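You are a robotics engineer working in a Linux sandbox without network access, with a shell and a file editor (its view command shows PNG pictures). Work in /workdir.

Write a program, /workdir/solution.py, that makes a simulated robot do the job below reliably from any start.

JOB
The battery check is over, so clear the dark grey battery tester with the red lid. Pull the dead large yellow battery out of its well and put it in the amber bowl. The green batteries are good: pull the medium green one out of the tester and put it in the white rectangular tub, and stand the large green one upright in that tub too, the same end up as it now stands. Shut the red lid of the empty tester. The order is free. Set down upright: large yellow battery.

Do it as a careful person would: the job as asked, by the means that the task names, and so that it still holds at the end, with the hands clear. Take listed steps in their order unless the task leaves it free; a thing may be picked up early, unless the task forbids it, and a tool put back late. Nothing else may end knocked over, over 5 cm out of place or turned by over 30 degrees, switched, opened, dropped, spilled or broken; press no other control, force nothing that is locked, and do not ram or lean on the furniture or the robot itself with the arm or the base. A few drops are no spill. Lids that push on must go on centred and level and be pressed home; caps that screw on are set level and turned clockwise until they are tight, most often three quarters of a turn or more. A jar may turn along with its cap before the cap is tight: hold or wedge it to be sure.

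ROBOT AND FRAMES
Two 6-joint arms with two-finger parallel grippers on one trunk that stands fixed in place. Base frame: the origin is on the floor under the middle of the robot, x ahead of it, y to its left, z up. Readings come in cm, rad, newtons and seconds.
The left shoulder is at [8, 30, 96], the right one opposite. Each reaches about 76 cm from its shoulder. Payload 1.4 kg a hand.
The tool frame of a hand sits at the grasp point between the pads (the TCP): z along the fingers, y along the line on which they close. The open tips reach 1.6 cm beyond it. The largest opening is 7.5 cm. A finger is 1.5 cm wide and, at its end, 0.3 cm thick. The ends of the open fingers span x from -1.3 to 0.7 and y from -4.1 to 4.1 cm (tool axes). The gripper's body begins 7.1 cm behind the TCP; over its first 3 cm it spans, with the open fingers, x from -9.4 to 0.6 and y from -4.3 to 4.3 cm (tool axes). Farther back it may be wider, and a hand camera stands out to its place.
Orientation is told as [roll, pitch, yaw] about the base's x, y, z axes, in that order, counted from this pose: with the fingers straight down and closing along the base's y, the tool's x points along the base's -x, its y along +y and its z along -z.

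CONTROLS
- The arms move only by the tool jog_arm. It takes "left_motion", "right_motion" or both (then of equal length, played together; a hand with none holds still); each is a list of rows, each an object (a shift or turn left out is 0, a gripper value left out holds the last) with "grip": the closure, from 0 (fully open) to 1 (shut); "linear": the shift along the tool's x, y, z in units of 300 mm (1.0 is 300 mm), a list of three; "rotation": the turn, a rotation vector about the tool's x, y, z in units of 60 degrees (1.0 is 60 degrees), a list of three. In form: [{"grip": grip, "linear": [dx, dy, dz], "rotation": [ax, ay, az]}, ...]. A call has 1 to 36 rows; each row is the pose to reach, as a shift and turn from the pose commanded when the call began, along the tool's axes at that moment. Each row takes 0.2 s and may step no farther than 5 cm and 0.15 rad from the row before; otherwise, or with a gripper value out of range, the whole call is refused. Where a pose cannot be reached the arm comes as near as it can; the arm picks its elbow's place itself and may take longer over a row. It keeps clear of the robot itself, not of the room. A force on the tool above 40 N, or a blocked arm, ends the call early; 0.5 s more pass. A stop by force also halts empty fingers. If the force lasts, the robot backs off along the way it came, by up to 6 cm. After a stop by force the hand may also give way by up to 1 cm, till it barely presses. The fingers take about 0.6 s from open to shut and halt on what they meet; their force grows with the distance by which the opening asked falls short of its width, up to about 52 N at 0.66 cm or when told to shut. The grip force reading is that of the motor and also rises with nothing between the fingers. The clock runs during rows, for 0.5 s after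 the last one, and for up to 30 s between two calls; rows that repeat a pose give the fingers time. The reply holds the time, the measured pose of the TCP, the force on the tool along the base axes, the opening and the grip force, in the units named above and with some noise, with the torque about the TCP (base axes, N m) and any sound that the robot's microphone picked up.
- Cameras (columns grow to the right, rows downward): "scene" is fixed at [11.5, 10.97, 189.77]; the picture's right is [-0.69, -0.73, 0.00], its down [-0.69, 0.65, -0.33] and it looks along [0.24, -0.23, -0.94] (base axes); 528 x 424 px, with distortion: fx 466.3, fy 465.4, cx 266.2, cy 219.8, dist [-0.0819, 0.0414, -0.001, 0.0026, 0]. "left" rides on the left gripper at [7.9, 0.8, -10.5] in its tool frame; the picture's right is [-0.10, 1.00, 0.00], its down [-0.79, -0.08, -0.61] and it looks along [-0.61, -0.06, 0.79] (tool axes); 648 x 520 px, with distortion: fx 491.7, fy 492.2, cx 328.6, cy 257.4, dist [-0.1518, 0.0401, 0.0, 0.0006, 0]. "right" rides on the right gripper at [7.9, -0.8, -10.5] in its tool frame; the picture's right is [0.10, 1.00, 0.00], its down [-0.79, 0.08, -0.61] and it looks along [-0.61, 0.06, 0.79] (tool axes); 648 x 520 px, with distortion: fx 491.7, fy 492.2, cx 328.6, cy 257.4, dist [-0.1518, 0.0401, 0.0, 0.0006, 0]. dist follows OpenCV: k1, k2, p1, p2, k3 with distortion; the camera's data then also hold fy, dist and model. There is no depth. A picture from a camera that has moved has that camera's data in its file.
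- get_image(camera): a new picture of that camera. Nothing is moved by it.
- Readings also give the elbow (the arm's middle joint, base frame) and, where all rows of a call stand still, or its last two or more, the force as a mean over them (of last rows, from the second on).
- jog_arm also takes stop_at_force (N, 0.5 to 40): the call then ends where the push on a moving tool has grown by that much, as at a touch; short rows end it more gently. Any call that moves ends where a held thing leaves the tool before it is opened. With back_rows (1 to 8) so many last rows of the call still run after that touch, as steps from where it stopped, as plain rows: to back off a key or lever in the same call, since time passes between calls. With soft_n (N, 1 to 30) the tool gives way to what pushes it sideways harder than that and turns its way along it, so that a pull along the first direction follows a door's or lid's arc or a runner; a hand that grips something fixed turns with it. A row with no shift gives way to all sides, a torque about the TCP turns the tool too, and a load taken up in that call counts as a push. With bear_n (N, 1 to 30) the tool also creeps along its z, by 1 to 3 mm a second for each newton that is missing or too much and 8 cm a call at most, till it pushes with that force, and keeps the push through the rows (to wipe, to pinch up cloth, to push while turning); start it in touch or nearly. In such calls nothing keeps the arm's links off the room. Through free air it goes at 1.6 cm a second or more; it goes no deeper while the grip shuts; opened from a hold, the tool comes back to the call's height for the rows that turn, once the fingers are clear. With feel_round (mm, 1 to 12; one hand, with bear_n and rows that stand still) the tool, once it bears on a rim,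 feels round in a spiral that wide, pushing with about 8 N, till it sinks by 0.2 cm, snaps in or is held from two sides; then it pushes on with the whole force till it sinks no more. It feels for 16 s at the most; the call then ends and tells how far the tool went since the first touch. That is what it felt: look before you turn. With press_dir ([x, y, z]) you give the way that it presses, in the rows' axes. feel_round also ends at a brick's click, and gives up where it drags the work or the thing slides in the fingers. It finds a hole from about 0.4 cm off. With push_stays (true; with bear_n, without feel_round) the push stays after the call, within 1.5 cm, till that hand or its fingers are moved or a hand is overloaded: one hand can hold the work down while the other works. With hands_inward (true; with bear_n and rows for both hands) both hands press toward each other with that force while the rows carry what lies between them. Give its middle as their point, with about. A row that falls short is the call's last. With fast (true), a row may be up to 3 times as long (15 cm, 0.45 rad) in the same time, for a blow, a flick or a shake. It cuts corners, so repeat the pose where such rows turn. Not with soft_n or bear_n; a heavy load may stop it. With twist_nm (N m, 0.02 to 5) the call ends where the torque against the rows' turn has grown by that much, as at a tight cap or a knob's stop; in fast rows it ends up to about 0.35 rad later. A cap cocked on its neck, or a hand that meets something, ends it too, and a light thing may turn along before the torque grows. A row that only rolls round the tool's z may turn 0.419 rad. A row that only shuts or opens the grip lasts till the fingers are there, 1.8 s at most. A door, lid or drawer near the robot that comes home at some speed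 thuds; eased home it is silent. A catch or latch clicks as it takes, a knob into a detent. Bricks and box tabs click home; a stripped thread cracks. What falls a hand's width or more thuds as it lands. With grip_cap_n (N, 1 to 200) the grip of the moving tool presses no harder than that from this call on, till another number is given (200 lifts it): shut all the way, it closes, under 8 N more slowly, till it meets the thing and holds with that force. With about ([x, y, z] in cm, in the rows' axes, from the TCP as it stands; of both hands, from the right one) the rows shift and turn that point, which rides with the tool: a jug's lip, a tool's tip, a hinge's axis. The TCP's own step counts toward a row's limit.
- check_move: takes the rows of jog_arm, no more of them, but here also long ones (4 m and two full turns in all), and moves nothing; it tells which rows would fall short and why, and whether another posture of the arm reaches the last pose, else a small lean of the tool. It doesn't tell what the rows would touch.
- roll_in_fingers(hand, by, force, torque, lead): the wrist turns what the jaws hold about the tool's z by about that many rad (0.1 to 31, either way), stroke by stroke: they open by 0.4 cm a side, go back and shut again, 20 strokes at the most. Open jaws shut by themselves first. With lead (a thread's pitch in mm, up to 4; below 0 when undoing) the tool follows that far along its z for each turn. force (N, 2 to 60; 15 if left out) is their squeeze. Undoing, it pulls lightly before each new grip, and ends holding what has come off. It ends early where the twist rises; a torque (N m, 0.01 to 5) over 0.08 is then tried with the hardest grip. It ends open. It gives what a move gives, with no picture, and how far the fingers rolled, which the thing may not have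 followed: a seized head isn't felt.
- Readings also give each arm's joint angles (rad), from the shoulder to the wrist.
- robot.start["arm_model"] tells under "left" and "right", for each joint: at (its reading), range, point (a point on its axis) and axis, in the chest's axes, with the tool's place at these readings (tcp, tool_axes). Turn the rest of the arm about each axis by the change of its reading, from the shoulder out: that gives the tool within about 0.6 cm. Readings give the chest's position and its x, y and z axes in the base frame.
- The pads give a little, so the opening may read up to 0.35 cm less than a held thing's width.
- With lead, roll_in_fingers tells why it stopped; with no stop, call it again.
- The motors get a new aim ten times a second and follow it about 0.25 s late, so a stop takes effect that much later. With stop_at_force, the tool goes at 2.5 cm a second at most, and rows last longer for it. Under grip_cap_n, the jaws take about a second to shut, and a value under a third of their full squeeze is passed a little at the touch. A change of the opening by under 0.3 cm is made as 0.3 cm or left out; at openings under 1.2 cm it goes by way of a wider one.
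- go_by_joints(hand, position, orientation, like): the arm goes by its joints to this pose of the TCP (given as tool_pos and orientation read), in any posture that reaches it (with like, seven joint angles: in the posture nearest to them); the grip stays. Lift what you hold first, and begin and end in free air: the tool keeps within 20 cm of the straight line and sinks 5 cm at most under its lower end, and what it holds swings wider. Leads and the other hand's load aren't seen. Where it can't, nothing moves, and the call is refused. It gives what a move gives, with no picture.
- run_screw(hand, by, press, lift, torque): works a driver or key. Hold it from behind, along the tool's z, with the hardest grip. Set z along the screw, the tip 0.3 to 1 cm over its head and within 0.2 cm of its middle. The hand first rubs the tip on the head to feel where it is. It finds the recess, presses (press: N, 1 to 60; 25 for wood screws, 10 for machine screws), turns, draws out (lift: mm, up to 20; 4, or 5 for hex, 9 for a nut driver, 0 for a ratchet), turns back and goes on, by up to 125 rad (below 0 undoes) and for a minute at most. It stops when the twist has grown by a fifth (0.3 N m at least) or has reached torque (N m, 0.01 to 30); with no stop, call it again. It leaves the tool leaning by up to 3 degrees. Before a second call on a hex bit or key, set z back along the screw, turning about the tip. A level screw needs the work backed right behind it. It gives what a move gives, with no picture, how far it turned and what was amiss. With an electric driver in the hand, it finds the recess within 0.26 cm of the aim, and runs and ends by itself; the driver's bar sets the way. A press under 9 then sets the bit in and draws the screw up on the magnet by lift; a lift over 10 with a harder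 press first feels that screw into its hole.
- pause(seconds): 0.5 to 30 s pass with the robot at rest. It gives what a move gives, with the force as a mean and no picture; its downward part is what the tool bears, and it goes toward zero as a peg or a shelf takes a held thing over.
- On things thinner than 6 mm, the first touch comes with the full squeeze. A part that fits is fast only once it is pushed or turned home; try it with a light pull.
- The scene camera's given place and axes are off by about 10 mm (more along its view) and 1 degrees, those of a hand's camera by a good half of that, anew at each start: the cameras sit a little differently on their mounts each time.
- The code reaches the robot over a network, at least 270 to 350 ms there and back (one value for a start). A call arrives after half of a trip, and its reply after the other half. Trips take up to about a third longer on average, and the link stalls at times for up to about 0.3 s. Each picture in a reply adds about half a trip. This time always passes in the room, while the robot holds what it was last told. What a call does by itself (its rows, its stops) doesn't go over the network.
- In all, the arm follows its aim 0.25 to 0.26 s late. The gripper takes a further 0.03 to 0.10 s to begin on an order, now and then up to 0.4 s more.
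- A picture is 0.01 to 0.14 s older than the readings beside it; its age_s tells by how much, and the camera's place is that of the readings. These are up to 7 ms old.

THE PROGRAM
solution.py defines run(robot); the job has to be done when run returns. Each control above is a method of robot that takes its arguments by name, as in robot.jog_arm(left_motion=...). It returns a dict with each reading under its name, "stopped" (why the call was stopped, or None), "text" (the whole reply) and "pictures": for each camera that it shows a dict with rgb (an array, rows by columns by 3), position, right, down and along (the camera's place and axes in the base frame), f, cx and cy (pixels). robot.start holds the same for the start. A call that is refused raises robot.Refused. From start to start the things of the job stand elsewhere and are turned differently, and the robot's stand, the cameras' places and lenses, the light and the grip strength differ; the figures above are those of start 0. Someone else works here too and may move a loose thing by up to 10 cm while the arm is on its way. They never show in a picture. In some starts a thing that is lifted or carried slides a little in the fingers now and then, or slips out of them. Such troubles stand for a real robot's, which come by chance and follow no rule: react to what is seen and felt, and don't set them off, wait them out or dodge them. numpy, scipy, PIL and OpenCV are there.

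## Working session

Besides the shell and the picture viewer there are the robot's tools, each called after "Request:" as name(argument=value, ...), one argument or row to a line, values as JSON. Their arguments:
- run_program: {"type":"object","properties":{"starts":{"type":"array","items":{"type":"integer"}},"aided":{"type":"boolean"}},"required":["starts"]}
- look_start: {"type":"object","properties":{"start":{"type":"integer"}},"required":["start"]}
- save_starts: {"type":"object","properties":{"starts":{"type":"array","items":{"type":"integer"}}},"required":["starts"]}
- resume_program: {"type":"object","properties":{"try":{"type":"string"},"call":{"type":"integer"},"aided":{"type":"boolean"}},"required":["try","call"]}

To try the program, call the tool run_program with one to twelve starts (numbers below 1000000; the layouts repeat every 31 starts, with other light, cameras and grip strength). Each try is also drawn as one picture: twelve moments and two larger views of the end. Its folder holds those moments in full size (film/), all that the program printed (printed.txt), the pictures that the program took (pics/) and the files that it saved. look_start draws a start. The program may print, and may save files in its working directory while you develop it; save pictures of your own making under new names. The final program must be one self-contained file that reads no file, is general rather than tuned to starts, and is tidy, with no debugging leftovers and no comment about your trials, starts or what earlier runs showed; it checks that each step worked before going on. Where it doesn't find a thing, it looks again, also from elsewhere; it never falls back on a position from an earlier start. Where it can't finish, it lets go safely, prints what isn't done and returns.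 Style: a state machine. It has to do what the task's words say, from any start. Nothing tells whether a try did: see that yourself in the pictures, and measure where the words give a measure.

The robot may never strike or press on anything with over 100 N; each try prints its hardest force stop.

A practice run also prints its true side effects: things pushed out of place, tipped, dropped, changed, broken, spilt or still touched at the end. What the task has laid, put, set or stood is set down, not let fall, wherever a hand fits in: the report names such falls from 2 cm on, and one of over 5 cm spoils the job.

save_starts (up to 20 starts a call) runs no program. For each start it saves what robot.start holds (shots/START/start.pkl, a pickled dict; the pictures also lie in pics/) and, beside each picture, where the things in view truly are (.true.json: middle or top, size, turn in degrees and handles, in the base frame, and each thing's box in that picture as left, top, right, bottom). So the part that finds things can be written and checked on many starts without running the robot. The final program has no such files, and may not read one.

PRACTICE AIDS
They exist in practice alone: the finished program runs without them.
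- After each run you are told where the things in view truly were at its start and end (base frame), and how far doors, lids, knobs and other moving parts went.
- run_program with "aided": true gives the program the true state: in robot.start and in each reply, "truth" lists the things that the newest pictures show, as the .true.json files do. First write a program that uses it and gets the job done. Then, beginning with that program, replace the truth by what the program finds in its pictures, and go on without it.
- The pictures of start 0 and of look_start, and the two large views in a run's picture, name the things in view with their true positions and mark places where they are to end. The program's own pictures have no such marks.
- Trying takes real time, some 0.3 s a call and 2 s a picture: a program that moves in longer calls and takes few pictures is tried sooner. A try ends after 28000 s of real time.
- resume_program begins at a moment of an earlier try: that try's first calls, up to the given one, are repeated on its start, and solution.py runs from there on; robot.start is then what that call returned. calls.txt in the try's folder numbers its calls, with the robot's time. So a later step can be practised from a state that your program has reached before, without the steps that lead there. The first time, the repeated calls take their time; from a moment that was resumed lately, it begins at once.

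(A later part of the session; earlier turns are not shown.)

```bash
cd /workdir; cat src/50_scene.py src/60_plan.py
```

```text
# ---------------------------------------------------------------- the scene camera

class SceneView(View):
    """A picture from the fixed camera, in which the arms hide a part."""

    def __init__(self, picture, hands):
        super().__init__(picture)
        mask = np.zeros(self.hidden.shape, np.uint8)
        for hand in hands:
            for centre, radius in hand.body():
                pixels = (radius + (0.7 if hand.calibrated else 2)) * self.focal[0] / self.camera.inner(centre)[2]
                cv2.circle(mask, tuple(int(value) for value in self.project(centre)), int(pixels), 1, -1)
        self.hidden = mask > 0


class Chart:
    """The counter as seen from straight above, true to scale at one height."""

    STEP = 0.25

    def __init__(self, view, height, middle=(55, 0), half=(35, 65)):
        self.places = self.grid(*half) + [middle[0], middle[1], COUNTER + height]
        self.pixels = view.project(self.places).astype(np.float32)
        self.seen = np.float32(view.shows(self.pixels))

    def grid(self, *half):
        x, y = (np.arange(-round(far / self.STEP), round(far / self.STEP) + 1) * self.STEP for far in half)
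        return np.stack(np.meshgrid(x, y, [0.0], indexing="ij"), -1)[:, :, 0]

    def draw(self, image):
        return cv2.remap(np.float32(image), self.pixels, None, cv2.INTER_LINEAR)

    def mean(self, layer, kernel):
        """The layer's mean under a kernel that is set on every place. It shrinks where little is seen."""
        kernel = np.float32(kernel / np.abs(kernel).sum())
        total, weight = (cv2.filter2D(np.float32(image), -1, mask, borderType=cv2.BORDER_CONSTANT)
                         for image, mask in ((layer * self.seen, kernel), (self.seen, np.abs(kernel))))
        return total / (0.85 * weight + 0.15)

    def peak(self, score):
        best = np.unravel_index(score.argmax(), score.shape)
        return score[best], np.r_[self.places[best][:2], COUNTER]


def find_bowl(view, *region):
    """The bowl is an orange disc. Gives how well it shows, and its pose."""
    chart = Chart(view, Bowl.HEIGHT - 0.3, *region)
    radius = norm(chart.grid(12, 12)) - Bowl.RADIUS
    orange = chart.draw(view.maps["orange"])
    rim = chart.mean(orange, (-2 < radius) & (radius < -0.2)) - chart.mean(orange, (0 < radius) & (radius < 1.8))
    score, place = chart.peak(0.7 * rim + 0.3 * chart.mean(orange, radius < 0))
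    return score, level(place)


def find_tub(view, *region):
    """The tub is a rectangle of straight edges round a pale, smooth floor. Gives how well it shows, and its pose."""
    chart = Chart(view, Tub.HEIGHT - 0.3, *region)
    light = chart.draw(view.maps["pale"])
    slope = np.gradient(light, axis=0) + 1j * np.gradient(light, axis=1)
    lines = slope ** 2 / (np.abs(slope) ** 2 + 0.02 ** 2)
    grid, options = chart.grid(13, 13), []
    plain = (np.abs(slope) < 0.02) & (light > np.percentile(light, 90) - 0.55)
    floor = chart.mean(plain, norm(grid) < Tub.HALF[1] - 2)
    for yaw in np.arange(0, 180, 4) * DEG:
        inside = Tub.HALF - np.abs(level(0 * UP, yaw).inner(grid)[..., :2])
        band = np.exp(-0.5 * ((inside.min(-1) - 0.2) / 0.35) ** 2) * np.sign(inside[..., 1] - inside[..., 0])
        score, place = chart.peak(chart.mean((lines * np.exp(-2j * yaw)).real, band) * ramp(floor, 0, 0.6))
        options.append((score, level(place, yaw)))
    return max(options, key=lambda option: option[0])


def find_tester(view, tester, model):
    """The tester is fitted under each red patch. Gives how well it shows, and its pose."""
    lid, starts = tester.lid_middle(), []
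    for pixel, _ in blobs(view, "red", 25)[:8]:
        place = view.on_plane(pixel, COUNTER + lid[2])
        for yaw in np.arange(-180, 180, 15) * DEG if place is not None else ():
            guess = level(place - rot(yaw * UP) @ lid, yaw)
            shift, contrast = slide(view, model, guess, 10, 1)
            starts.append((contrast, guess.shifted(view.on_plane(pixel + shift, place[2]) - place)))
    options = [fit([(view, model)], guess, guess.outer(Tester.MIDDLE), spread_of([2, 2, 0], [0, 0, 0.2]), (6, 4, 3, 3))[::-1]
               for _, guess in sorted(starts, key=lambda pair: pair[0])[-4:]]
    return max(options, key=lambda option: option[0], default=(0, None))


class Scene:
    """Where the tester, the tub, the bowl and the counter are."""

    def __init__(self, robot, hands, cells):
        self.robot, self.hands, self.cells = robot, hands, cells
        self.tester, self.tub, self.bowl = Tester(), Tub(), Bowl()
        self.counter = None

    def look(self):
        return SceneView(self.robot.get_image(camera="scene")["pictures"]["scene"], self.hands)

    def survey(self):
        """Find everything anew. Gives the things that did not show."""
        view, missing = self.look(), []
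        for thing, (score, pose), least in ((self.tester, find_tester(view, self.tester, self.tester.model(self.cells)), 0.5),
                                            (self.tub, find_tub(view), 0.42), (self.bowl, find_bowl(view), 0.55)):
            if score > least:
                thing.pose = pose
            else:
                missing.append(thing)
        self.counter = view
        return missing

    def stayed(self, home):
        """Whether the part of the tub or bowl that the arm leaves in view is still in its place."""
        score, pose = (find_tub if home is self.tub else find_bowl)(self.look(), home.pose.p, (27, 27))
        return score > 0.3 and norm(pose.p - home.pose.p) < 2

    def is_counter(self, spot):
        """Whether the counter, which is much paler than the floor, reaches well round this spot."""
        view = self.counter
        ring = view.project([spot + far * heading(angle) for far in (3, 4.5) for angle in np.arange(12) * 30 * DEG])
        pale = np.percentile(view.maps["pale"], 90) - 0.6
        return np.mean(view.shows(ring) & (sample(view.maps["pale"], ring) > pale)) > 0.9


# ---------------------------------------------------------------- planning

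Grasp = namedtuple("Grasp", "cost hand tilt yaw")
Place = namedtuple("Place", "cost spot yaw final")


def hand_spheres(opening):
    """Spheres (x, y, z, radius in the tool frame) that cover the fingers, the gripper and its camera."""
    half = opening / 2
    finger = np.array([[0.2, half + 0.1, 1.3, 0.4], [0.1, half + 0.3, -1, 0.6], [-1.5, half + 0.3, -1, 0.6],
                       [-0.3, half + 0.8, -3, 1.0], [-0.6, half + 1.2, -5, 1.3], [-4, half + 1.2, -5, 1.3],
                       [-1.4, 3, -9, 2.1], [-7.4, 3, -9, 2.1]])
    return np.vstack([finger, finger * [1, -1, 1, 1], [[8.6, 0, -11.4, 2.2], [4, 0, -11.5, 1.2]]])


def above_or_beside(points, top, beside):
    """Distance of points from an upright solid, given how far they are beside it."""
    above = points[:, 2] - top
    return np.where((above > 0) & (beside > 0), np.hypot(above, beside), np.maximum(above, beside))


class Planner:
    """Chooses hand, lean and heading for a grasp, and the spot where the battery is set down."""

    TILTS = np.arange(30, 69, 2.5) * DEG
    TURNS = np.arange(-40, 41, 10) * DEG
    DEPTH, SHORT = 1.5, 0.3

    def __init__(self, hands, scene, cells):
        self.hands, self.scene, self.cells = hands, scene, cells

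    def clearance(self, poses, opening, cell):
        """The least room that the hand has in these poses, less the doubt about where things stand."""
        spheres, scene = hand_spheres(opening), self.scene
        points = np.vstack([pose.outer(spheres[:, :3]) for pose in poses])
        rooms = [points[:, 2] - COUNTER]
        for home, wall in ((scene.tub, 0.8), (scene.bowl, 2.0)):
            rooms.append(above_or_beside(points, COUNTER + home.HEIGHT, np.abs(home.depth(points) - wall / 2) - wall / 2) - 0.7)
        for other in self.cells:
            if other is not cell and other.pose is not None and not (other.in_well and cell.in_well):
                upright = abs(other.pose.R[2, 2]) > 0.7
                wide, high = (other.radius, other.length / 2) if upright else (other.length / 2, other.radius)
                rooms.append(above_or_beside(points, other.pose.p[2] + high, norm((points - other.pose.p)[:, :2]) - wide) - 0.4)
        local = scene.tester.pose.inner(points)
        blocks = [(-3.75, 4.15, 6, 2.5)] + ([] if cell.in_well else [(-2.5, 3, 5.5, 7.9), (0.5, 0.8, 5.5, 13.8)])
        for middle, deep, wide, high in blocks:
            beside = np.maximum(np.abs(local[:, 0] - middle) - deep, np.abs(local[:, 1]) - wide)
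            rooms.append(above_or_beside(local, high, beside) - 0.3)
        return (np.min(rooms, 0) - np.tile(spheres[:, 3], len(poses))).min()

    def cost(self, hand, poses, opening, cell):
        margin = hand.margin(*poses)
        if margin < 0.4:
            return np.inf
        room = self.clearance(poses, opening, cell)
        return 0.5 * max(0, 2.5 - margin) + 2 * max(0, 1 - room) + 10 * max(0, -room)

    def opening(self, cell):
        return 2 * cell.radius + 0.8 if cell.in_well else 2 * cell.radius + 2.6

    def grip_pose(self, cell, middle, yaw, tilt):
        """The tool's pose when it holds an upright battery with that middle."""
        return Pose(middle + (cell.length / 2 - self.DEPTH) * UP - self.SHORT * heading(yaw), tool_axes(yaw, tilt))

    def approach(self, cell, yaw, tilt):
        """Poses to look from, to pause just before the battery, and to grip it."""
        grip, back = self.grip_pose(cell, cell.pose.p, yaw, tilt), -heading(yaw)
        return grip.shifted(7 * back + 6 * UP), grip.shifted(3.6 * back), grip

    def well_cost(self, cell, yaw):
        """The fingers pass best between two batteries when the neighbour lies a little farther off."""
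        tester = self.scene.tester
        turn = wrap(yaw - bearing(tester.pose.R[:, 0]))
        for other in self.cells:
            if other is not cell and other.in_well:
                away = turn * np.sign(other.well[1] - cell.well[1]) / DEG
                return (away - 8) ** 2 / 400 if -16 < away < 30 else np.inf
        return (turn / DEG) ** 2 / 1500 if abs(turn) < 36 * DEG else np.inf

    def grasp(self, cell, hand, tilt):
        options = []
        for turn in self.TURNS:
            yaw = hand.radial(cell.pose.p) + turn
            cost = 0.8 * abs(turn) + (self.well_cost(cell, yaw) if cell.in_well else 0)
            if cost < np.inf:
                poses = self.approach(cell, yaw, tilt)
                cost += self.cost(hand, poses + (poses[2].shifted(3 * UP),), self.opening(cell), cell)
            options.append(Grasp(cost + abs(tilt - 45 * DEG), hand, tilt, yaw))
        return min(options, key=lambda option: option.cost)

    def place(self, cell, hand, tilt, spots, final):
        """The best of the (spot, cost) pairs for setting the battery down with this hand and lean."""
        best = Place(np.inf, None, None, final)
        for spot, liking in sorted(spots, key=lambda pair: pair[1]):
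            for turn in self.TURNS[::2][np.argsort(np.abs(self.TURNS[::2]))]:
                cost, yaw = liking + 0.8 * abs(turn), hand.radial(spot) + turn
                if cost < best.cost:
                    down = self.grip_pose(cell, spot + cell.length / 2 * UP, yaw, tilt)
                    cost += self.cost(hand, (down, down.shifted(5.5 * UP)), 2 * cell.radius + 1.8, cell)
                    best = min(best, Place(cost, spot, yaw, final), key=lambda option: option.cost)
        return best

    def elbow_room(self, cell, spot):
        gaps = [norm((other.pose.p - spot)[:2]) for other in self.cells if other is not cell and other.pose is not None]
        return max(0, 7.5 - min(gaps, default=9)) ** 2 / 2

    def home_spots(self, cell, hand):
        """Spots in the battery's home. One that leaves room for another battery is liked better."""
        home = getattr(self.scene, cell.home)
        shared = any(other is not cell and other.home == cell.home and not other.done for other in self.cells)
        spots = []
        for spot in home.spots():
            off = home.pose.inner(spot)
            cost = 0.6 * max(0, 6 - home.depth(spot)) + 0.05 * norm(off[:2]) + self.elbow_room(cell, spot)
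            if shared:
                cost += max(0, 4 - abs(off[0])) - 0.08 * (spot - home.pose.p) @ heading(hand.radial(spot)) + 0.5
            spots.append((spot, cost))
        return spots

    def relay_spots(self, cell):
        """Free spots on the counter from which the hand on the home's side can take the battery on."""
        scene = self.scene
        base = min((hand.arm.base for hand in self.hands), key=lambda base: norm(base - getattr(scene, cell.home).pose.p))
        spots = []
        for x in range(-21, 0, 3):
            for y in range(-18, 19, 3):
                spot = scene.tester.pose.p + [x, y, 0]
                local = scene.tester.pose.inner(spot)
                room = min(-scene.tub.depth(spot), -scene.bowl.depth(spot), max(abs(local[0] + 3.75) - 4.15, abs(local[1]) - 6))
                if room > 3.5 and scene.is_counter(spot):
                    far = norm((spot - base)[:2])
                    spots.append((spot, 3 + 0.4 * max(0, 7 - room) + 0.3 * max(0, far - 54) + self.elbow_room(cell, spot)))
        return spots

    def best_place(self, cell, hand, tilt, relays):
        home = self.place(cell, hand, tilt, self.home_spots(cell, hand), True)
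        relay = self.place(cell, hand, tilt, relays, False) if home.cost > 3 else home
        return min(home, relay, key=lambda option: option.cost)

    def plan(self, cell):
        """The cheapest pair of grasp and place, or None."""
        relays = self.relay_spots(cell)
        grasps = sorted((self.grasp(cell, hand, tilt) for hand in self.hands for tilt in self.TILTS), key=lambda g: g.cost)
        best, least = None, 30
        for grasp in grasps:
            if grasp.cost < least:
                place = self.best_place(cell, grasp.hand, grasp.tilt, relays)
                if grasp.cost + place.cost < least:
                    best, least = (grasp, place), grasp.cost + place.cost
        return best
```

```bash
cd /workdir; cat src/70_job.py; cat dev/spy.py
```

```text
# ---------------------------------------------------------------- the state machine

class Job:
    """Each state is a method that does its step, checks it and returns the next state."""

    SETBACKS = 14

    def __init__(self, robot):
        self.hands = [Hand(robot, side) for side in ("left", "right")]
        self.cells = job_cells()
        self.scene = Scene(robot, self.hands, self.cells)
        self.tester = self.scene.tester
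        self.planner = Planner(self.hands, self.scene, self.cells)
        self.hand = self.cell = self.grasp = self.place = self.held = None
        self.setbacks = 0

    def run(self):
        state = self.wake
        while state:
            try:
                state = state()
            except Setback as setback:
                print(f"{state.__name__}: {setback}")
                self.setbacks += 1
                state = self.recover if self.setbacks < 3 else None

    # ---- moves that the states share

    def park(self, hand):
        yaw = np.sign(hand.arm.base[1]) * 35 * DEG
        rest = Pose(hand.arm.base * [1, 1, 0] + 24 * heading(yaw) + (COUNTER + 17) * UP, tool_axes(yaw, 30 * DEG))
        if norm(hand.goal.p - rest.p) > 2:
            hand.swing(rest)

    def take(self, hand):
        """Make this the working hand, with the other one out of its way."""
        for other in self.hands:
            if other is not hand:
                self.park(other)
        self.hand = hand

    def clear_of(self, pose):
        """A pose drawn back from this one and high enough to travel at."""
        back = -heading(self.hand.radial(pose.p))
        options = [pose.shifted(far * back + max(0, COUNTER + 15 - pose.p[2]) * UP) for far in range(3, 16, 2)]
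        return next((option for option in options if self.hand.margin(option) > 1), options[-1])

    def travel(self, pose, opening=None):
        self.hand.swing(self.clear_of(pose), opening)
        self.hand.move(pose)
        self.hand.settle(0.3)

    def look_at(self, target, distance=17):
        """Bring the working hand to where its camera shows the target just under the fingertips."""
        hand, yaw = self.hand, self.hand.radial(target)
        for far in np.arange(distance, 50, 2.0):
            place = target * [1, 1, 0] - far * heading(yaw) + (COUNTER + 15.5) * UP
            tilt = np.arctan2(far + 13, place[2] + 3 - target[2]) - 26 * DEG
            pose = Pose(place, tool_axes(yaw, max(tilt, 30 * DEG)))
            if hand.margin(pose) > 1:
                hand.swing(pose, FULL_OPENING)
                return hand.look()
        raise Setback("no pose to look from")

    def seat_cells(self, tester_pose):
        for cell in self.cells:
            if cell.in_well:
                cell.pose = level(tester_pose.outer(cell.well))

    def see_tester(self, view):
        """Update the tester and the batteries in it from a hand's picture."""
        model, known = self.tester.model(self.cells), self.tester.pose
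        pose, found = fit([(view, model)], known, known.outer(Tester.MIDDLE), spread_of([1] * 3, [0.02, 0.02, 0.04]))
        if found < 0.6:
            pose, found = max((pose, found), sight_tester(view, model, known, 240), key=lambda pair: pair[1])
        if found < 0.5:
            raise Setback("the tester is not where it was")
        self.tester.pose = level(pose.outer(Tester.MIDDLE) - rot(bearing(pose.R[:, 0]) * UP) @ Tester.MIDDLE, bearing(pose.R[:, 0]))
        self.seat_cells(pose)

    def screen(self, view, cell):
        """Tell the view what may hide a part of this battery."""
        view.screens = [(Tub.WALLS, self.scene.tub.pose), (self.tester.model([]), self.tester.pose)]
        view.screens += [(other.model, other.pose) for other in self.cells if other is not cell and other.pose is not None]

    def is_other(self, view, cell, place):
        """Whether what is seen at this place is rather another battery of the same colour."""
        for other in self.cells:
            if other is not cell and other.pose is not None and other.colour == cell.colour:
                seen, known = place - view.camera.p, other.pose.p - view.camera.p
                if norm(np.cross(unit(seen), known)) < 2.5 and norm(seen) > 0.7 * norm(known):
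                    return True
        return False

    def spot_cell(self, view, cell):
        """Search a hand's picture for a battery that stands free. Gives its pose or None."""
        self.screen(view, cell)
        for pixel, area in blobs(view, cell.colour, 150)[:6]:
            middle = view.on_plane(pixel, COUNTER + cell.label / 2)
            if middle is None or norm(middle - self.tester.pose.p) > 60 or self.is_other(view, cell, middle):
                continue
            guess = level(middle + (cell.length - cell.label) / 2 * UP)
            if not 0.25 < area / (2 * cell.radius * cell.label * (view.focal[0] / norm(middle - view.camera.p)) ** 2) < 1.6:
                continue
            pose, found = sight_cell(view, cell, guess, [3, 3, 0.6], [0.02, 0.02, 0])
            if found > 0.55 and abs(pose.p[2] - guess.p[2] - 0.2) < 1.3:
                return level(pose.p)
        return None

    def see_cell(self, view):
        """Update the battery that is worked on from a hand's picture."""
        cell = self.cell
        if cell.in_well:
            return self.see_tester(view)
        self.screen(view, cell)
        pose, found = sight_cell(view, cell, cell.pose, [1.5, 1.5, 0.7], [0.02, 0.02, 0])
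        cell.pose = level(pose.p) if found > 0.55 else self.spot_cell(view, cell)
        if cell.pose is None:
            raise Setback(f"the {cell.name} is not where it was")

    def holds(self):
        return -0.55 < self.hand.width - 2 * self.cell.radius < 0.25

    def see_held(self, view):
        """Update how the battery sits in the fingers."""
        cell = self.cell
        if not self.holds():
            raise Setback(f"the {cell.name} is not in the fingers")
        pose, found = sight_cell(view, cell, view.tool @ self.held, [0.7, 0.2, 0.7], [0.04, 0.15, 0.04], view.tool.R)
        if found > 0.45:
            self.held = view.tool.inverse() @ pose

    # ---- states

    def wake(self):
        for hand in self.hands:
            if hand.goal.p[2] < COUNTER + 7:
                hand.move(hand.goal.shifted((COUNTER + 7 - hand.goal.p[2]) * UP))
            self.park(hand)
        return self.survey

    def survey(self):
        if self.scene.survey():
            raise Setback("something is missing")
        self.seat_cells(self.tester.pose)
        return self.calibrate

    def calibrate(self):
        for hand in self.hands:
            if not hand.calibrated:
                self.take(hand)
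                view = self.look_at(self.tester.pose.outer(Tester.MIDDLE))
                hand.grip(4.2)
                hand.mount, found = fit_mount(hand, [view, hand.look()])
                if found < 0.45:
                    raise Setback("the fingers were not found in the picture")
                view.place()
                seen, found = sight_tester(view, self.tester.model(self.cells), self.tester.pose, 200)
                if found < 0.55:
                    raise Setback("the tester was not found in the picture")
                hand.calibrate(view, seen, self.tester.pose)
                view.place()
                for cell in self.cells:
                    if cell.pose is None:
                        cell.pose = self.spot_cell(view, cell)
        return self.choose

    def choose(self):
        """Loose batteries come first, since they may stand in the way of those in the tester."""
        todo = [cell for cell in self.cells if not cell.done]
        if not todo:
            return self.shut_lid
        todo = [cell for cell in todo if not cell.in_well][:1] or todo
        self.cell = todo[0]
        if self.cell.pose is None:
            return self.search
        plans = [(cell, plan) for cell in todo for plan in [self.planner.plan(cell)] if plan]
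        if not plans:
            raise Setback(f"no hand can reach the {self.cell.name}")
        self.cell, (self.grasp, self.place) = min(plans, key=lambda pair: pair[1][0].cost)
        self.take(self.grasp.hand)
        return self.aim

    def search(self):
        cell = self.cell
        for x, y in ((-18, -8), (-18, 8), (-10, -20), (-10, 20), (-20, -24), (-20, 24)):
            target = self.tester.pose.p + [x, y, 2]
            self.take(min(self.hands, key=lambda hand: abs(norm(hand.arm.base - target) - 48)))
            cell.pose = self.spot_cell(self.look_at(target, 14), cell)
            if cell.pose is not None:
                return self.choose
        raise Setback(f"the {cell.name} was not found")

    def aim(self):
        """Look at the battery from close by; plan anew if it is not where it was thought to be."""
        cell, (_, hand, tilt, yaw) = self.cell, self.grasp
        planned = cell.pose.p
        self.travel(self.planner.approach(cell, yaw, tilt)[0], FULL_OPENING)
        self.see_cell(hand.look())
        if norm(cell.pose.p - planned) > 2:
            hand.move(self.clear_of(hand.goal))
            return self.choose
        return self.reach

    def reach(self):
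        cell, (_, hand, tilt, yaw) = self.cell, self.grasp
        before = self.planner.approach(cell, yaw, tilt)[1]
        hand.move(before.shifted(UP - heading(yaw)), opening=self.planner.opening(cell))
        for _ in range(4):
            hand.move(before, pace=0.6)
            hand.settle()
            planned = cell.pose.p
            self.see_cell(hand.look())
            if norm(cell.pose.p - planned) > 2:
                raise Setback(f"the {cell.name} has moved")
            _, before, grip = self.planner.approach(cell, yaw, tilt)
            off = hand.pose.p - before.p
            if abs(off @ grip.R[:, 1]) < 0.2 and abs(off[2]) < 0.4:
                break
        hand.move(grip, pace=0.5)
        hand.settle(0.25)
        return self.close

    def close(self):
        cell, hand = self.cell, self.hand
        self.held = hand.pose.inverse() @ cell.pose
        hand.grip(0)
        if not self.holds():
            raise Setback(f"the fingers did not close on the {cell.name}")
        return self.lift

    def lift(self):
        cell, hand = self.cell, self.hand
        hand.move(hand.goal.shifted(3 * UP), pace=0.5)
        hand.settle(0.4)
        self.see_held(hand.look())
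        cell.in_well = False
        return self.carry

    def set_down_pose(self):
        """The tool's pose that stands the held battery upright on its spot."""
        cell, axes = self.cell, tool_axes(self.place.yaw, self.grasp.tilt)
        axes = rot(np.cross(axes @ self.held.R[:, 2], UP)) @ axes
        return Pose(self.place.spot + cell.length / 2 * UP - axes @ self.held.p, axes)

    def carry(self):
        hand, planner = self.hand, self.planner
        start, down = hand.goal, self.set_down_pose()
        over = down.shifted(5.5 * UP)
        away = Pose(start.p * [1, 1, 0] - 4 * heading(self.grasp.yaw) + over.p[2] * UP, start.R)
        hand.move(away, over)
        hand.settle(0.4)
        if self.place.final and not self.scene.stayed(getattr(self.scene, self.cell.home)):
            print("home moved?")
        self.see_held(hand.look())
        return self.lower

    def lower(self):
        hand, down = self.hand, self.set_down_pose()
        hand.move(down.shifted(1.5 * UP), pace=1.0)
        hand.settle(0.25)
        for _ in range(8):
            high = hand.pose.p[2]
            hand.move(hand.goal.shifted(-0.7 * UP), pace=0.35)
            if high - hand.pose.p[2] < 0.25 and hand.pose.p[2] - hand.goal.p[2] > 0.9:
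                return self.release
        raise Setback("the battery met no floor")

    def release(self):
        cell, hand = self.cell, self.hand
        cell.pose = level((hand.pose @ self.held).p)
        hand.move(hand.goal.shifted(0.5 * (hand.pose.p[2] - hand.goal.p[2]) * UP))
        hand.grip(2 * cell.radius + 1.8)
        self.held = None
        hand.move(hand.goal.shifted(5 * UP - 1.5 * heading(self.place.yaw)), pace=1.0)
        hand.move(self.clear_of(hand.goal), opening=FULL_OPENING)
        self.see_cell(self.look_at(cell.pose.p, 11))
        cell.done = self.place.final
        return self.choose

    def shut_lid(self):
        tester = self.tester
        self.take(min(self.hands, key=lambda hand: norm(hand.arm.base - tester.pose.p)))
        hand, square = self.hand, bearing(tester.pose.R[:, 0])
        yaw = square + 0.6 * wrap(hand.radial(tester.pose.p) - square)

        def on_tab(angle, tilt, above):
            axes = tool_axes(yaw, tilt)
            tab = tester.pose.outer(Tester.HINGE + 6.17 * np.array([-np.cos(angle), 0, np.sin(angle)]))
            return Pose(tab - axes @ [0.65, 0, 0.3] + above * UP, axes)

        tilt = next(tilt for tilt in np.arange(45, 90, 3) * DEG if hand.margin(on_tab(tester.lid, tilt, 2)) > 1)
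        self.travel(on_tab(tester.lid, tilt, 2).shifted(-8 * heading(yaw)), FULL_OPENING)
        self.see_tester(hand.look())
        hand.move(on_tab(tester.lid, tilt, 2), opening=0)
        hand.settle(0.3)
        last = min(tilt, 55 * DEG)
        hand.move(*[on_tab(share * tester.lid, last + share * (tilt - last), -0.8) for share in np.linspace(1, 0, 11)], pace=0.6)
        for force in (10, 16, 22, 28, 33):
            hand.press(force)
            if "click" in hand.reply["text"]:
                print("click", force)
                break
        hand.move(hand.goal.shifted(3 * UP))
        hand.move(self.clear_of(hand.goal).shifted(-6 * heading(yaw)), opening=FULL_OPENING)
        hand.look()
        self.park(hand)
        return None

    def recover(self):
        hand = self.hand
        hand.look()
        hand.move(hand.goal.shifted(4 * UP), opening=FULL_OPENING)
        hand.move(self.clear_of(hand.goal))
        hand.look()
        self.park(hand)
        if self.cell and not self.cell.in_well:
            self.cell.pose = None
        return self.survey


def run(robot):
    Job(robot).run()


# ======== dev harness
import pickle, os, traceback
np.set_printoptions(precision=2, suppress=True, linewidth=200)
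_LOG=[]; _N=[0]
def note(*a): print(*a, file=open('log.txt','a'))
class Spy:
    def __init__(s,r): s.r=r; s.start=r.start; s.Refused=r.Refused; s.truth=r.start.get('truth'); s.clock=0; s.seen=set()
    def __getattr__(s,name):
        def call(**kw):
            rep=getattr(s.r,name)(**kw); _LOG.append((name,{k:v for k,v in kw.items() if 'motion' not in k},rep))
            if rep.get('truth'): s.truth=rep['truth']
            if name=='get_image':
                T=[f"{t['name'].split()[0 if t['name'].endswith('y') else -1]}{t['centre']}"+(f"t{t['tilt']}" if t.get('tilt') else '')+(f"a{t['now']}" if 'now' in t else '') for t in rep.get('truth') or [] if 'batter' in t['name'] or 'bowl' in t['name']]
                T=[t for t in T if t not in s.seen]; s.seen|=set(T)
                note(f"[{len(_LOG)}] pic {kw['camera']}",' '.join(sorted(T)))
            else:
                n='left' if 'left_motion' in kw else 'right'; s.clock=rep['clock']
                extra=[l for l in rep['text'].split('\n') if not l.startswith(('left_','right_','chest','clock')) and 'joints allow' not in l and l.strip()]
                note(f"[{len(_LOG)}] {n[0]} t={rep['clock']:.0f} n={len(kw.get(n+'_motion',[]))} read={np.array(rep[n+'_tool_pos'])} F={np.array(rep[n+'_ft_force'])} w={rep[n+'_width']} gf={rep[n+'_finger_force']}",rep['stopped'] or '',extra or '')
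            return rep
        return call
def _overlay(view,items,txt=''):
    im=(255*(view.picture['rgb']/255.)**0.7).astype(np.uint8)
    for model,pose in items:
        for u in trace(view,model,pose)[1]:
            if np.abs(u).max()<3000: cv2.circle(im,tuple((u*16).astype(int)),16,(0,255,255),-1,cv2.LINE_AA,4)
    if isinstance(view,HandView): im=np.ascontiguousarray(im[::-1,::-1])
    cv2.putText(im,txt,(5,im.shape[0]-10),0,0.8,(255,0,255),2)
    _N[0]+=1; cv2.imwrite(f'o{len(_LOG):03d}_{_N[0]:03d}.jpg',im[...,::-1])
_fit=fit; _Q=[0]
def _show(view,model,P,f):
    _overlay(view,[(model,P)],f'{len(_LOG)} f={f:.2f}'); note(f"     fit {P.p} up={P.R[:,2]} f={f:.2f}",f"tool {view.tool.inner(P.p)}" if hasattr(view,'tool') and norm(view.tool.p-P.p)<4 else '')
def fit(sights,*a,**k):
    P,f=_fit(sights,*a,**k)
    if not _Q[0]: _show(*sights[0],P,f)
    return P,f
_sc=sight_cell
def sight_cell(view,cell,*a,**k):
    _Q[0]=1; P,f=_sc(view,cell,*a,**k); _Q[0]=0; _show(view,cell.model,P,f)
    if hasattr(view,'tool'): _SIGHTS.append(_dumps(dict(n=len(_LOG),camera=view.camera,tool=view.tool,width=view.width,side=view.hand.side,screens=view.screens,cell=cell.name,args=a,pose=P,found=f)))
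    return P,f
def _scored(name):
    f=globals()[name]
    def g(view,*a):
        _Q[0]=1; sc,P=f(view,*a); _Q[0]=0; note(f"     {name} {sc:.2f}",P and P.p[:2],P and round(bearing(P.R[:,0])/DEG)); return sc,P
    globals()[name]=g
for _n in ('find_tub','find_bowl','find_tester'): _scored(_n)
import io
_SNAP=[]; _SIGHTS=[]
class _P(pickle.Pickler):
    def persistent_id(s,o):
        if isinstance(o,Spy): return 'ROBOT'
        if isinstance(o,type) and globals().get(o.__name__) is o and o.__name__ not in('Rotation',): return o.__name__
        if isinstance(o,np.ndarray) and o.size>100000 and o.dtype!=np.uint8 and s.lean: return 'BIG'
        if isinstance(o,dict) and 'arm_model' in o and s.lean: return 'BIG'
def _dumps(o,lean=True):
    b=io.BytesIO(); p=_P(b); p.lean=lean; p.dump(o); return b.getvalue()
def _loads(b,robot=None):
    u=pickle.Unpickler(io.BytesIO(b)); u.persistent_load=lambda k: robot if k=='ROBOT' else None if k=='BIG' else globals()[k]
    return u.load()
def _snap(job):
    c=job.scene.counter; job.scene.counter=None
    b=_dumps(job); job.scene.counter=c; return b
def restore(run_dir,call,robot,state=None):
    """the job as it was at the last state boundary at or before that call"""
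    n,name,b=[x for x in pickle.load(open(f'/workdir/runs/{run_dir}/snap.pkl','rb')) if x[0]<=call and state in(None,x[1])][-1]
    job=_loads(b,robot); S,L=pickle.load(open(f'/workdir/runs/{run_dir}/log.pkl','rb'))
    for h in job.hands:
        h.reply=robot.start
        if n!=call: h.resync()
    pics=[e[2] for e in L[:n] if e[0]=='get_image' and e[1]['camera']=='scene']
    if pics: job.scene.counter=View(pics[0]['pictures']['scene'])
    return job,name
def _wrap(name):
    f=getattr(Job,name)
    def g(self):
        _SNAP.append((len(_LOG),name,_snap(self)))
        note(f"== {name}",self.cell.name if self.cell else '',*( [f"{self.grasp.hand.side} tilt {self.grasp.tilt/DEG:.0f} yaw {self.grasp.yaw/DEG:.0f} c{self.grasp.cost:.1f} place {self.place.spot} {self.place.yaw/DEG:.0f} c{self.place.cost:.1f} {self.place.final}"] if name=='aim' else []))
        try: return f(self)
        except Setback as e: note('!! SETBACK',name,e); raise
    g.__name__=name; setattr(Job,name,g)
import inspect,re
_src=open('/workdir/src/70_job.py').read().split('# ---- states')[1]
for _n in re.findall(r'    def (\w+)\(self\):',_src):
    if not _n.endswith('pose'): _wrap(_n)
_run=run
def run(robot):
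    try: _run(Spy(robot))
    finally: _save(robot)
def _save(robot):
    pickle.dump((robot.start,_LOG),open('log.pkl','wb')); pickle.dump(_SNAP,open('snap.pkl','wb')); pickle.dump(_SIGHTS,open('sights.pkl','wb'))
```

```bash
cd /workdir; cat dev/e11.py dev/e10.py; cat dev/t4.py dev/stub.py dev/lib.py; ls runs; nproc
```

```text
def along(axis):
    x=unit(np.cross(axis,UP)); return np.c_[x,np.cross(axis,x),axis]
def run(robot):
    job,_=restore('014_start6',47,robot); H=job.hands[0]; H.resync(); job.hand=H; cell=job.cells[0]; job.cell=cell
    P=Pose(np.array([46.35,15.97,92.32]),along(heading(78*DEG)))
    yaw=H.radial(P.p); t=10*DEG
    def grip(P,yaw,tilt,off,back):
        z=tool_axes(yaw,tilt)[:,2]; y=unit(np.cross(z,P.R[:,2])); y=y*np.sign(y@tool_axes(yaw,tilt)[:,1])
        return Pose(P.outer([0,0,off])-back*z,np.c_[np.cross(y,z),y,z])
    for cap,off,back in ((2,2.0,0.9),(1,2.0,0.9),(2,2.7,0.9),(1,2.7,0.9)):
        note('TRIAL',cap,off,back)
        P,f=sight_cell(H.look(),cell,P,[1,1,.5],[.02,.02,.2]); G=grip(P,yaw,t,off,back)
        H.move(G,pace=.5); H.settle(.2)
        H.play([H.joints]*3,0,grip_cap_n=cap); H.look()
        H.move(H.goal.shifted(2*UP),pace=.5); H.look()
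        H.move(H.goal.shifted(3.5*UP),pace=.5); v=H.look()
        T=[x for x in robot.truth if x['name']=='large battery' and x['centre'][0]<55][0]
        if T['tilt']<70: break
        H.move(G.shifted(-.2*UP),pace=.5); H.grip(5.5); H.move(G.shifted(-2*G.R[:,2]))
def along(axis):
    x=unit(np.cross(axis,UP)); return np.c_[x,np.cross(axis,x),axis]
def tr(job,side):
    v=job.hands[0 if side=='left' else 1].look(); return v
def run(robot):
    job,_=restore('014_start6',47,robot); H=job.hands[0]; job.hand=H; cell=job.cells[0]; job.cell=cell
    P=Pose(np.array([47.05,16.0,COUNTER+1.62]),along(heading(78*DEG)))
    def grip(P,yaw,tilt,off):
        z=tool_axes(yaw,tilt)[:,2]; y=unit(np.cross(z,P.R[:,2])); y=y*np.sign(y@tool_axes(yaw,tilt)[:,1])
        return Pose(P.outer([0,0,off])-0.8*z,np.c_[np.cross(y,z),y,z])
    best=[]
    for d in range(-90,91,10):
        for t in range(0,50,5):
            yaw=H.radial(P.p)+d*DEG; G=grip(P,yaw,t*DEG,2.0); m=H.margin(G,G.shifted(7*UP),G.shifted(-5*G.R[:,2]))
            if m>1: best.append((abs(G.R[2,1])+abs(d)/1000,d,t))
    best.sort(); note(best[:5]); _,d,t=best[0]; yaw=H.radial(P.p)+d*DEG; t*=DEG
    v=job.look_at(P.p,11); P,f=sight_cell(v,cell,P,[1.5,1.5,.5],[.02,.02,.2])
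    G=grip(P,yaw,t,2.0); H.swing(G.shifted(7*UP),5.5); H.move(G.shifted(-4.5*G.R[:,2])); H.settle()
    P,f=sight_cell(H.look(),cell,P,[1,1,.5],[.02,.02,.2]); G=grip(P,yaw,t,2.0)
    H.move(G.shifted(-4*G.R[:,2])); H.settle(); H.move(G,pace=.5); H.settle(.2); H.look()
    H.play([H.joints]*3,0,grip_cap_n=6); H.look()
    H.move(H.goal.shifted(2*UP),pace=.5); H.look()
    H.move(H.goal.shifted(3.5*UP),pace=.5); H.look()
    for cap in (4,3,2,1.5,1):
        H.play([H.joints]*8,0,grip_cap_n=cap); note('cap',cap); H.look()
from lib import *
exec(open('stub.py').read())
for st in range(20):
    rb=Fake(st); T=json.load(open(f'/workdir/shots/{st}/pics/000_scene.true.json'))['things']
    S=Scene(rb); S.survey(T); cells=job_cells(); hands=[Hand(rb,s) for s in('left','right')]
    cells[0].pose=level([t for t in T if t['name']=='large battery' and t['foot_top_z'][0]<92][0]['centre'])
    for c in cells[1:]: c.pose=level(S.tester.pose.outer(c.well))
    P=Planner(hands,S,cells); out=f'{st:2d} {S.tester.pose.p[:2]}'; t=time.time()
    for n in range(6):
        todo=[c for c in cells if not c.done]
        if not todo: break
        if not todo[0].in_well: todo=todo[:1]
        plans=[(c,P.plan(c)) for c in todo]; plans=[p for p in plans if p[1]]
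        if not plans: out+=' NONE'; break
        c,(g,p)=min(plans,key=lambda a:a[1][0].cost+a[1][1].cost*0)
        out+=f" | {c.name[0]+c.colour[0]} {g.hand.side[0]} t{g.tilt/DEG:.0f} y{g.yaw/DEG:.0f} {g.cost:.1f} {'>' if p.final else 'RELAY'+str(p.spot[:2]-S.tester.pose.p[:2])} y{p.yaw/DEG:.0f} {p.cost:.1f}"
        c.in_well=False; c.pose=level(p.spot+c.length/2*UP); c.done=p.final
    print(out,f'{time.time()-t:.1f}s')
class Scene:
    def __init__(s,robot):
        s.robot=robot; s.tester,s.tub,s.bowl=Tester(),Tub(),Bowl()
    def survey(s,truth=None):
        for t in truth or s.robot.get_image(camera='scene')['truth']:
            if t['name']=='battery tester lid': s.tester.pose=level(np.r_[t['pivot'][:2],COUNTER])
            if t['name']=='battery tub': s.tub.pose=level(np.r_[t['centre'][:2],COUNTER],t['yaw']*DEG)
            if t['name']=='amber bowl': s.bowl.pose=level(np.r_[t['centre'][:2],COUNTER])
    def is_counter(s,p): return p[0]>s.tester.pose.p[0]-19.5
import glob,pickle,sys,os,json,time
src=''.join(open(f).read() for f in sorted(glob.glob('/workdir/src/[0-8]*.py')))
exec(compile(src,'/workdir/dev/_all.py','exec')); open('/workdir/dev/_all.py','w').write(src)
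np.set_printoptions(precision=2,suppress=True,linewidth=200)
class Fake:
    class Refused(Exception): pass
    def __init__(s,st): s.start=pickle.load(open(f'/workdir/shots/{st%31}/start.pkl','rb')) if isinstance(st,int) else st
def mosaic(ims,cols,out='/workdir/v/a.png',scale=1):
    ims=list(ims); h=max(i.shape[0] for i in ims); w=max(i.shape[1] for i in ims)
    ims=[np.pad(i,((0,h-i.shape[0]),(0,w-i.shape[1]),(0,0))) for i in ims]
    while len(ims)%cols: ims.append(ims[0]*0)
    M=np.vstack([np.hstack(ims[i:i+cols]) for i in range(0,len(ims),cols)])
    if scale!=1: M=cv2.resize(M,None,fx=scale,fy=scale,interpolation=cv2.INTER_AREA if scale<1 else cv2.INTER_CUBIC)
    cv2.imwrite(out,M[...,::-1])
def overlay(view,items,txt='',gamma=0.7):
    im=(255*(view.picture['rgb']/255.)**gamma).astype(np.uint8)
    for model,pose in items:
        for u in trace(view,model,pose)[1]:
            if np.abs(u).max()<3000: cv2.circle(im,tuple((u*16).astype(int)),16,(0,255,255),-1,cv2.LINE_AA,4)
    if isinstance(view,HandView): im=np.ascontiguousarray(im[::-1,::-1])
    cv2.putText(im,txt,(5,im.shape[0]-10),0,0.7,(255,0,255),2)
    return im
002_start1
003_start1
004_start1
005_start1
006_start0
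006_start13
006_start14
006_start16
006_start2
006_start5
006_start7
006_start9
007_start2
007_start5
007_start7
008_start0
008_start5
009_start0
009_start3
010_start0
011_start0
012_start0
013_start0
014_start1
014_start2
014_start3
014_start4
014_start5
014_start6
015_start6
016_start6
017_start6
2
```

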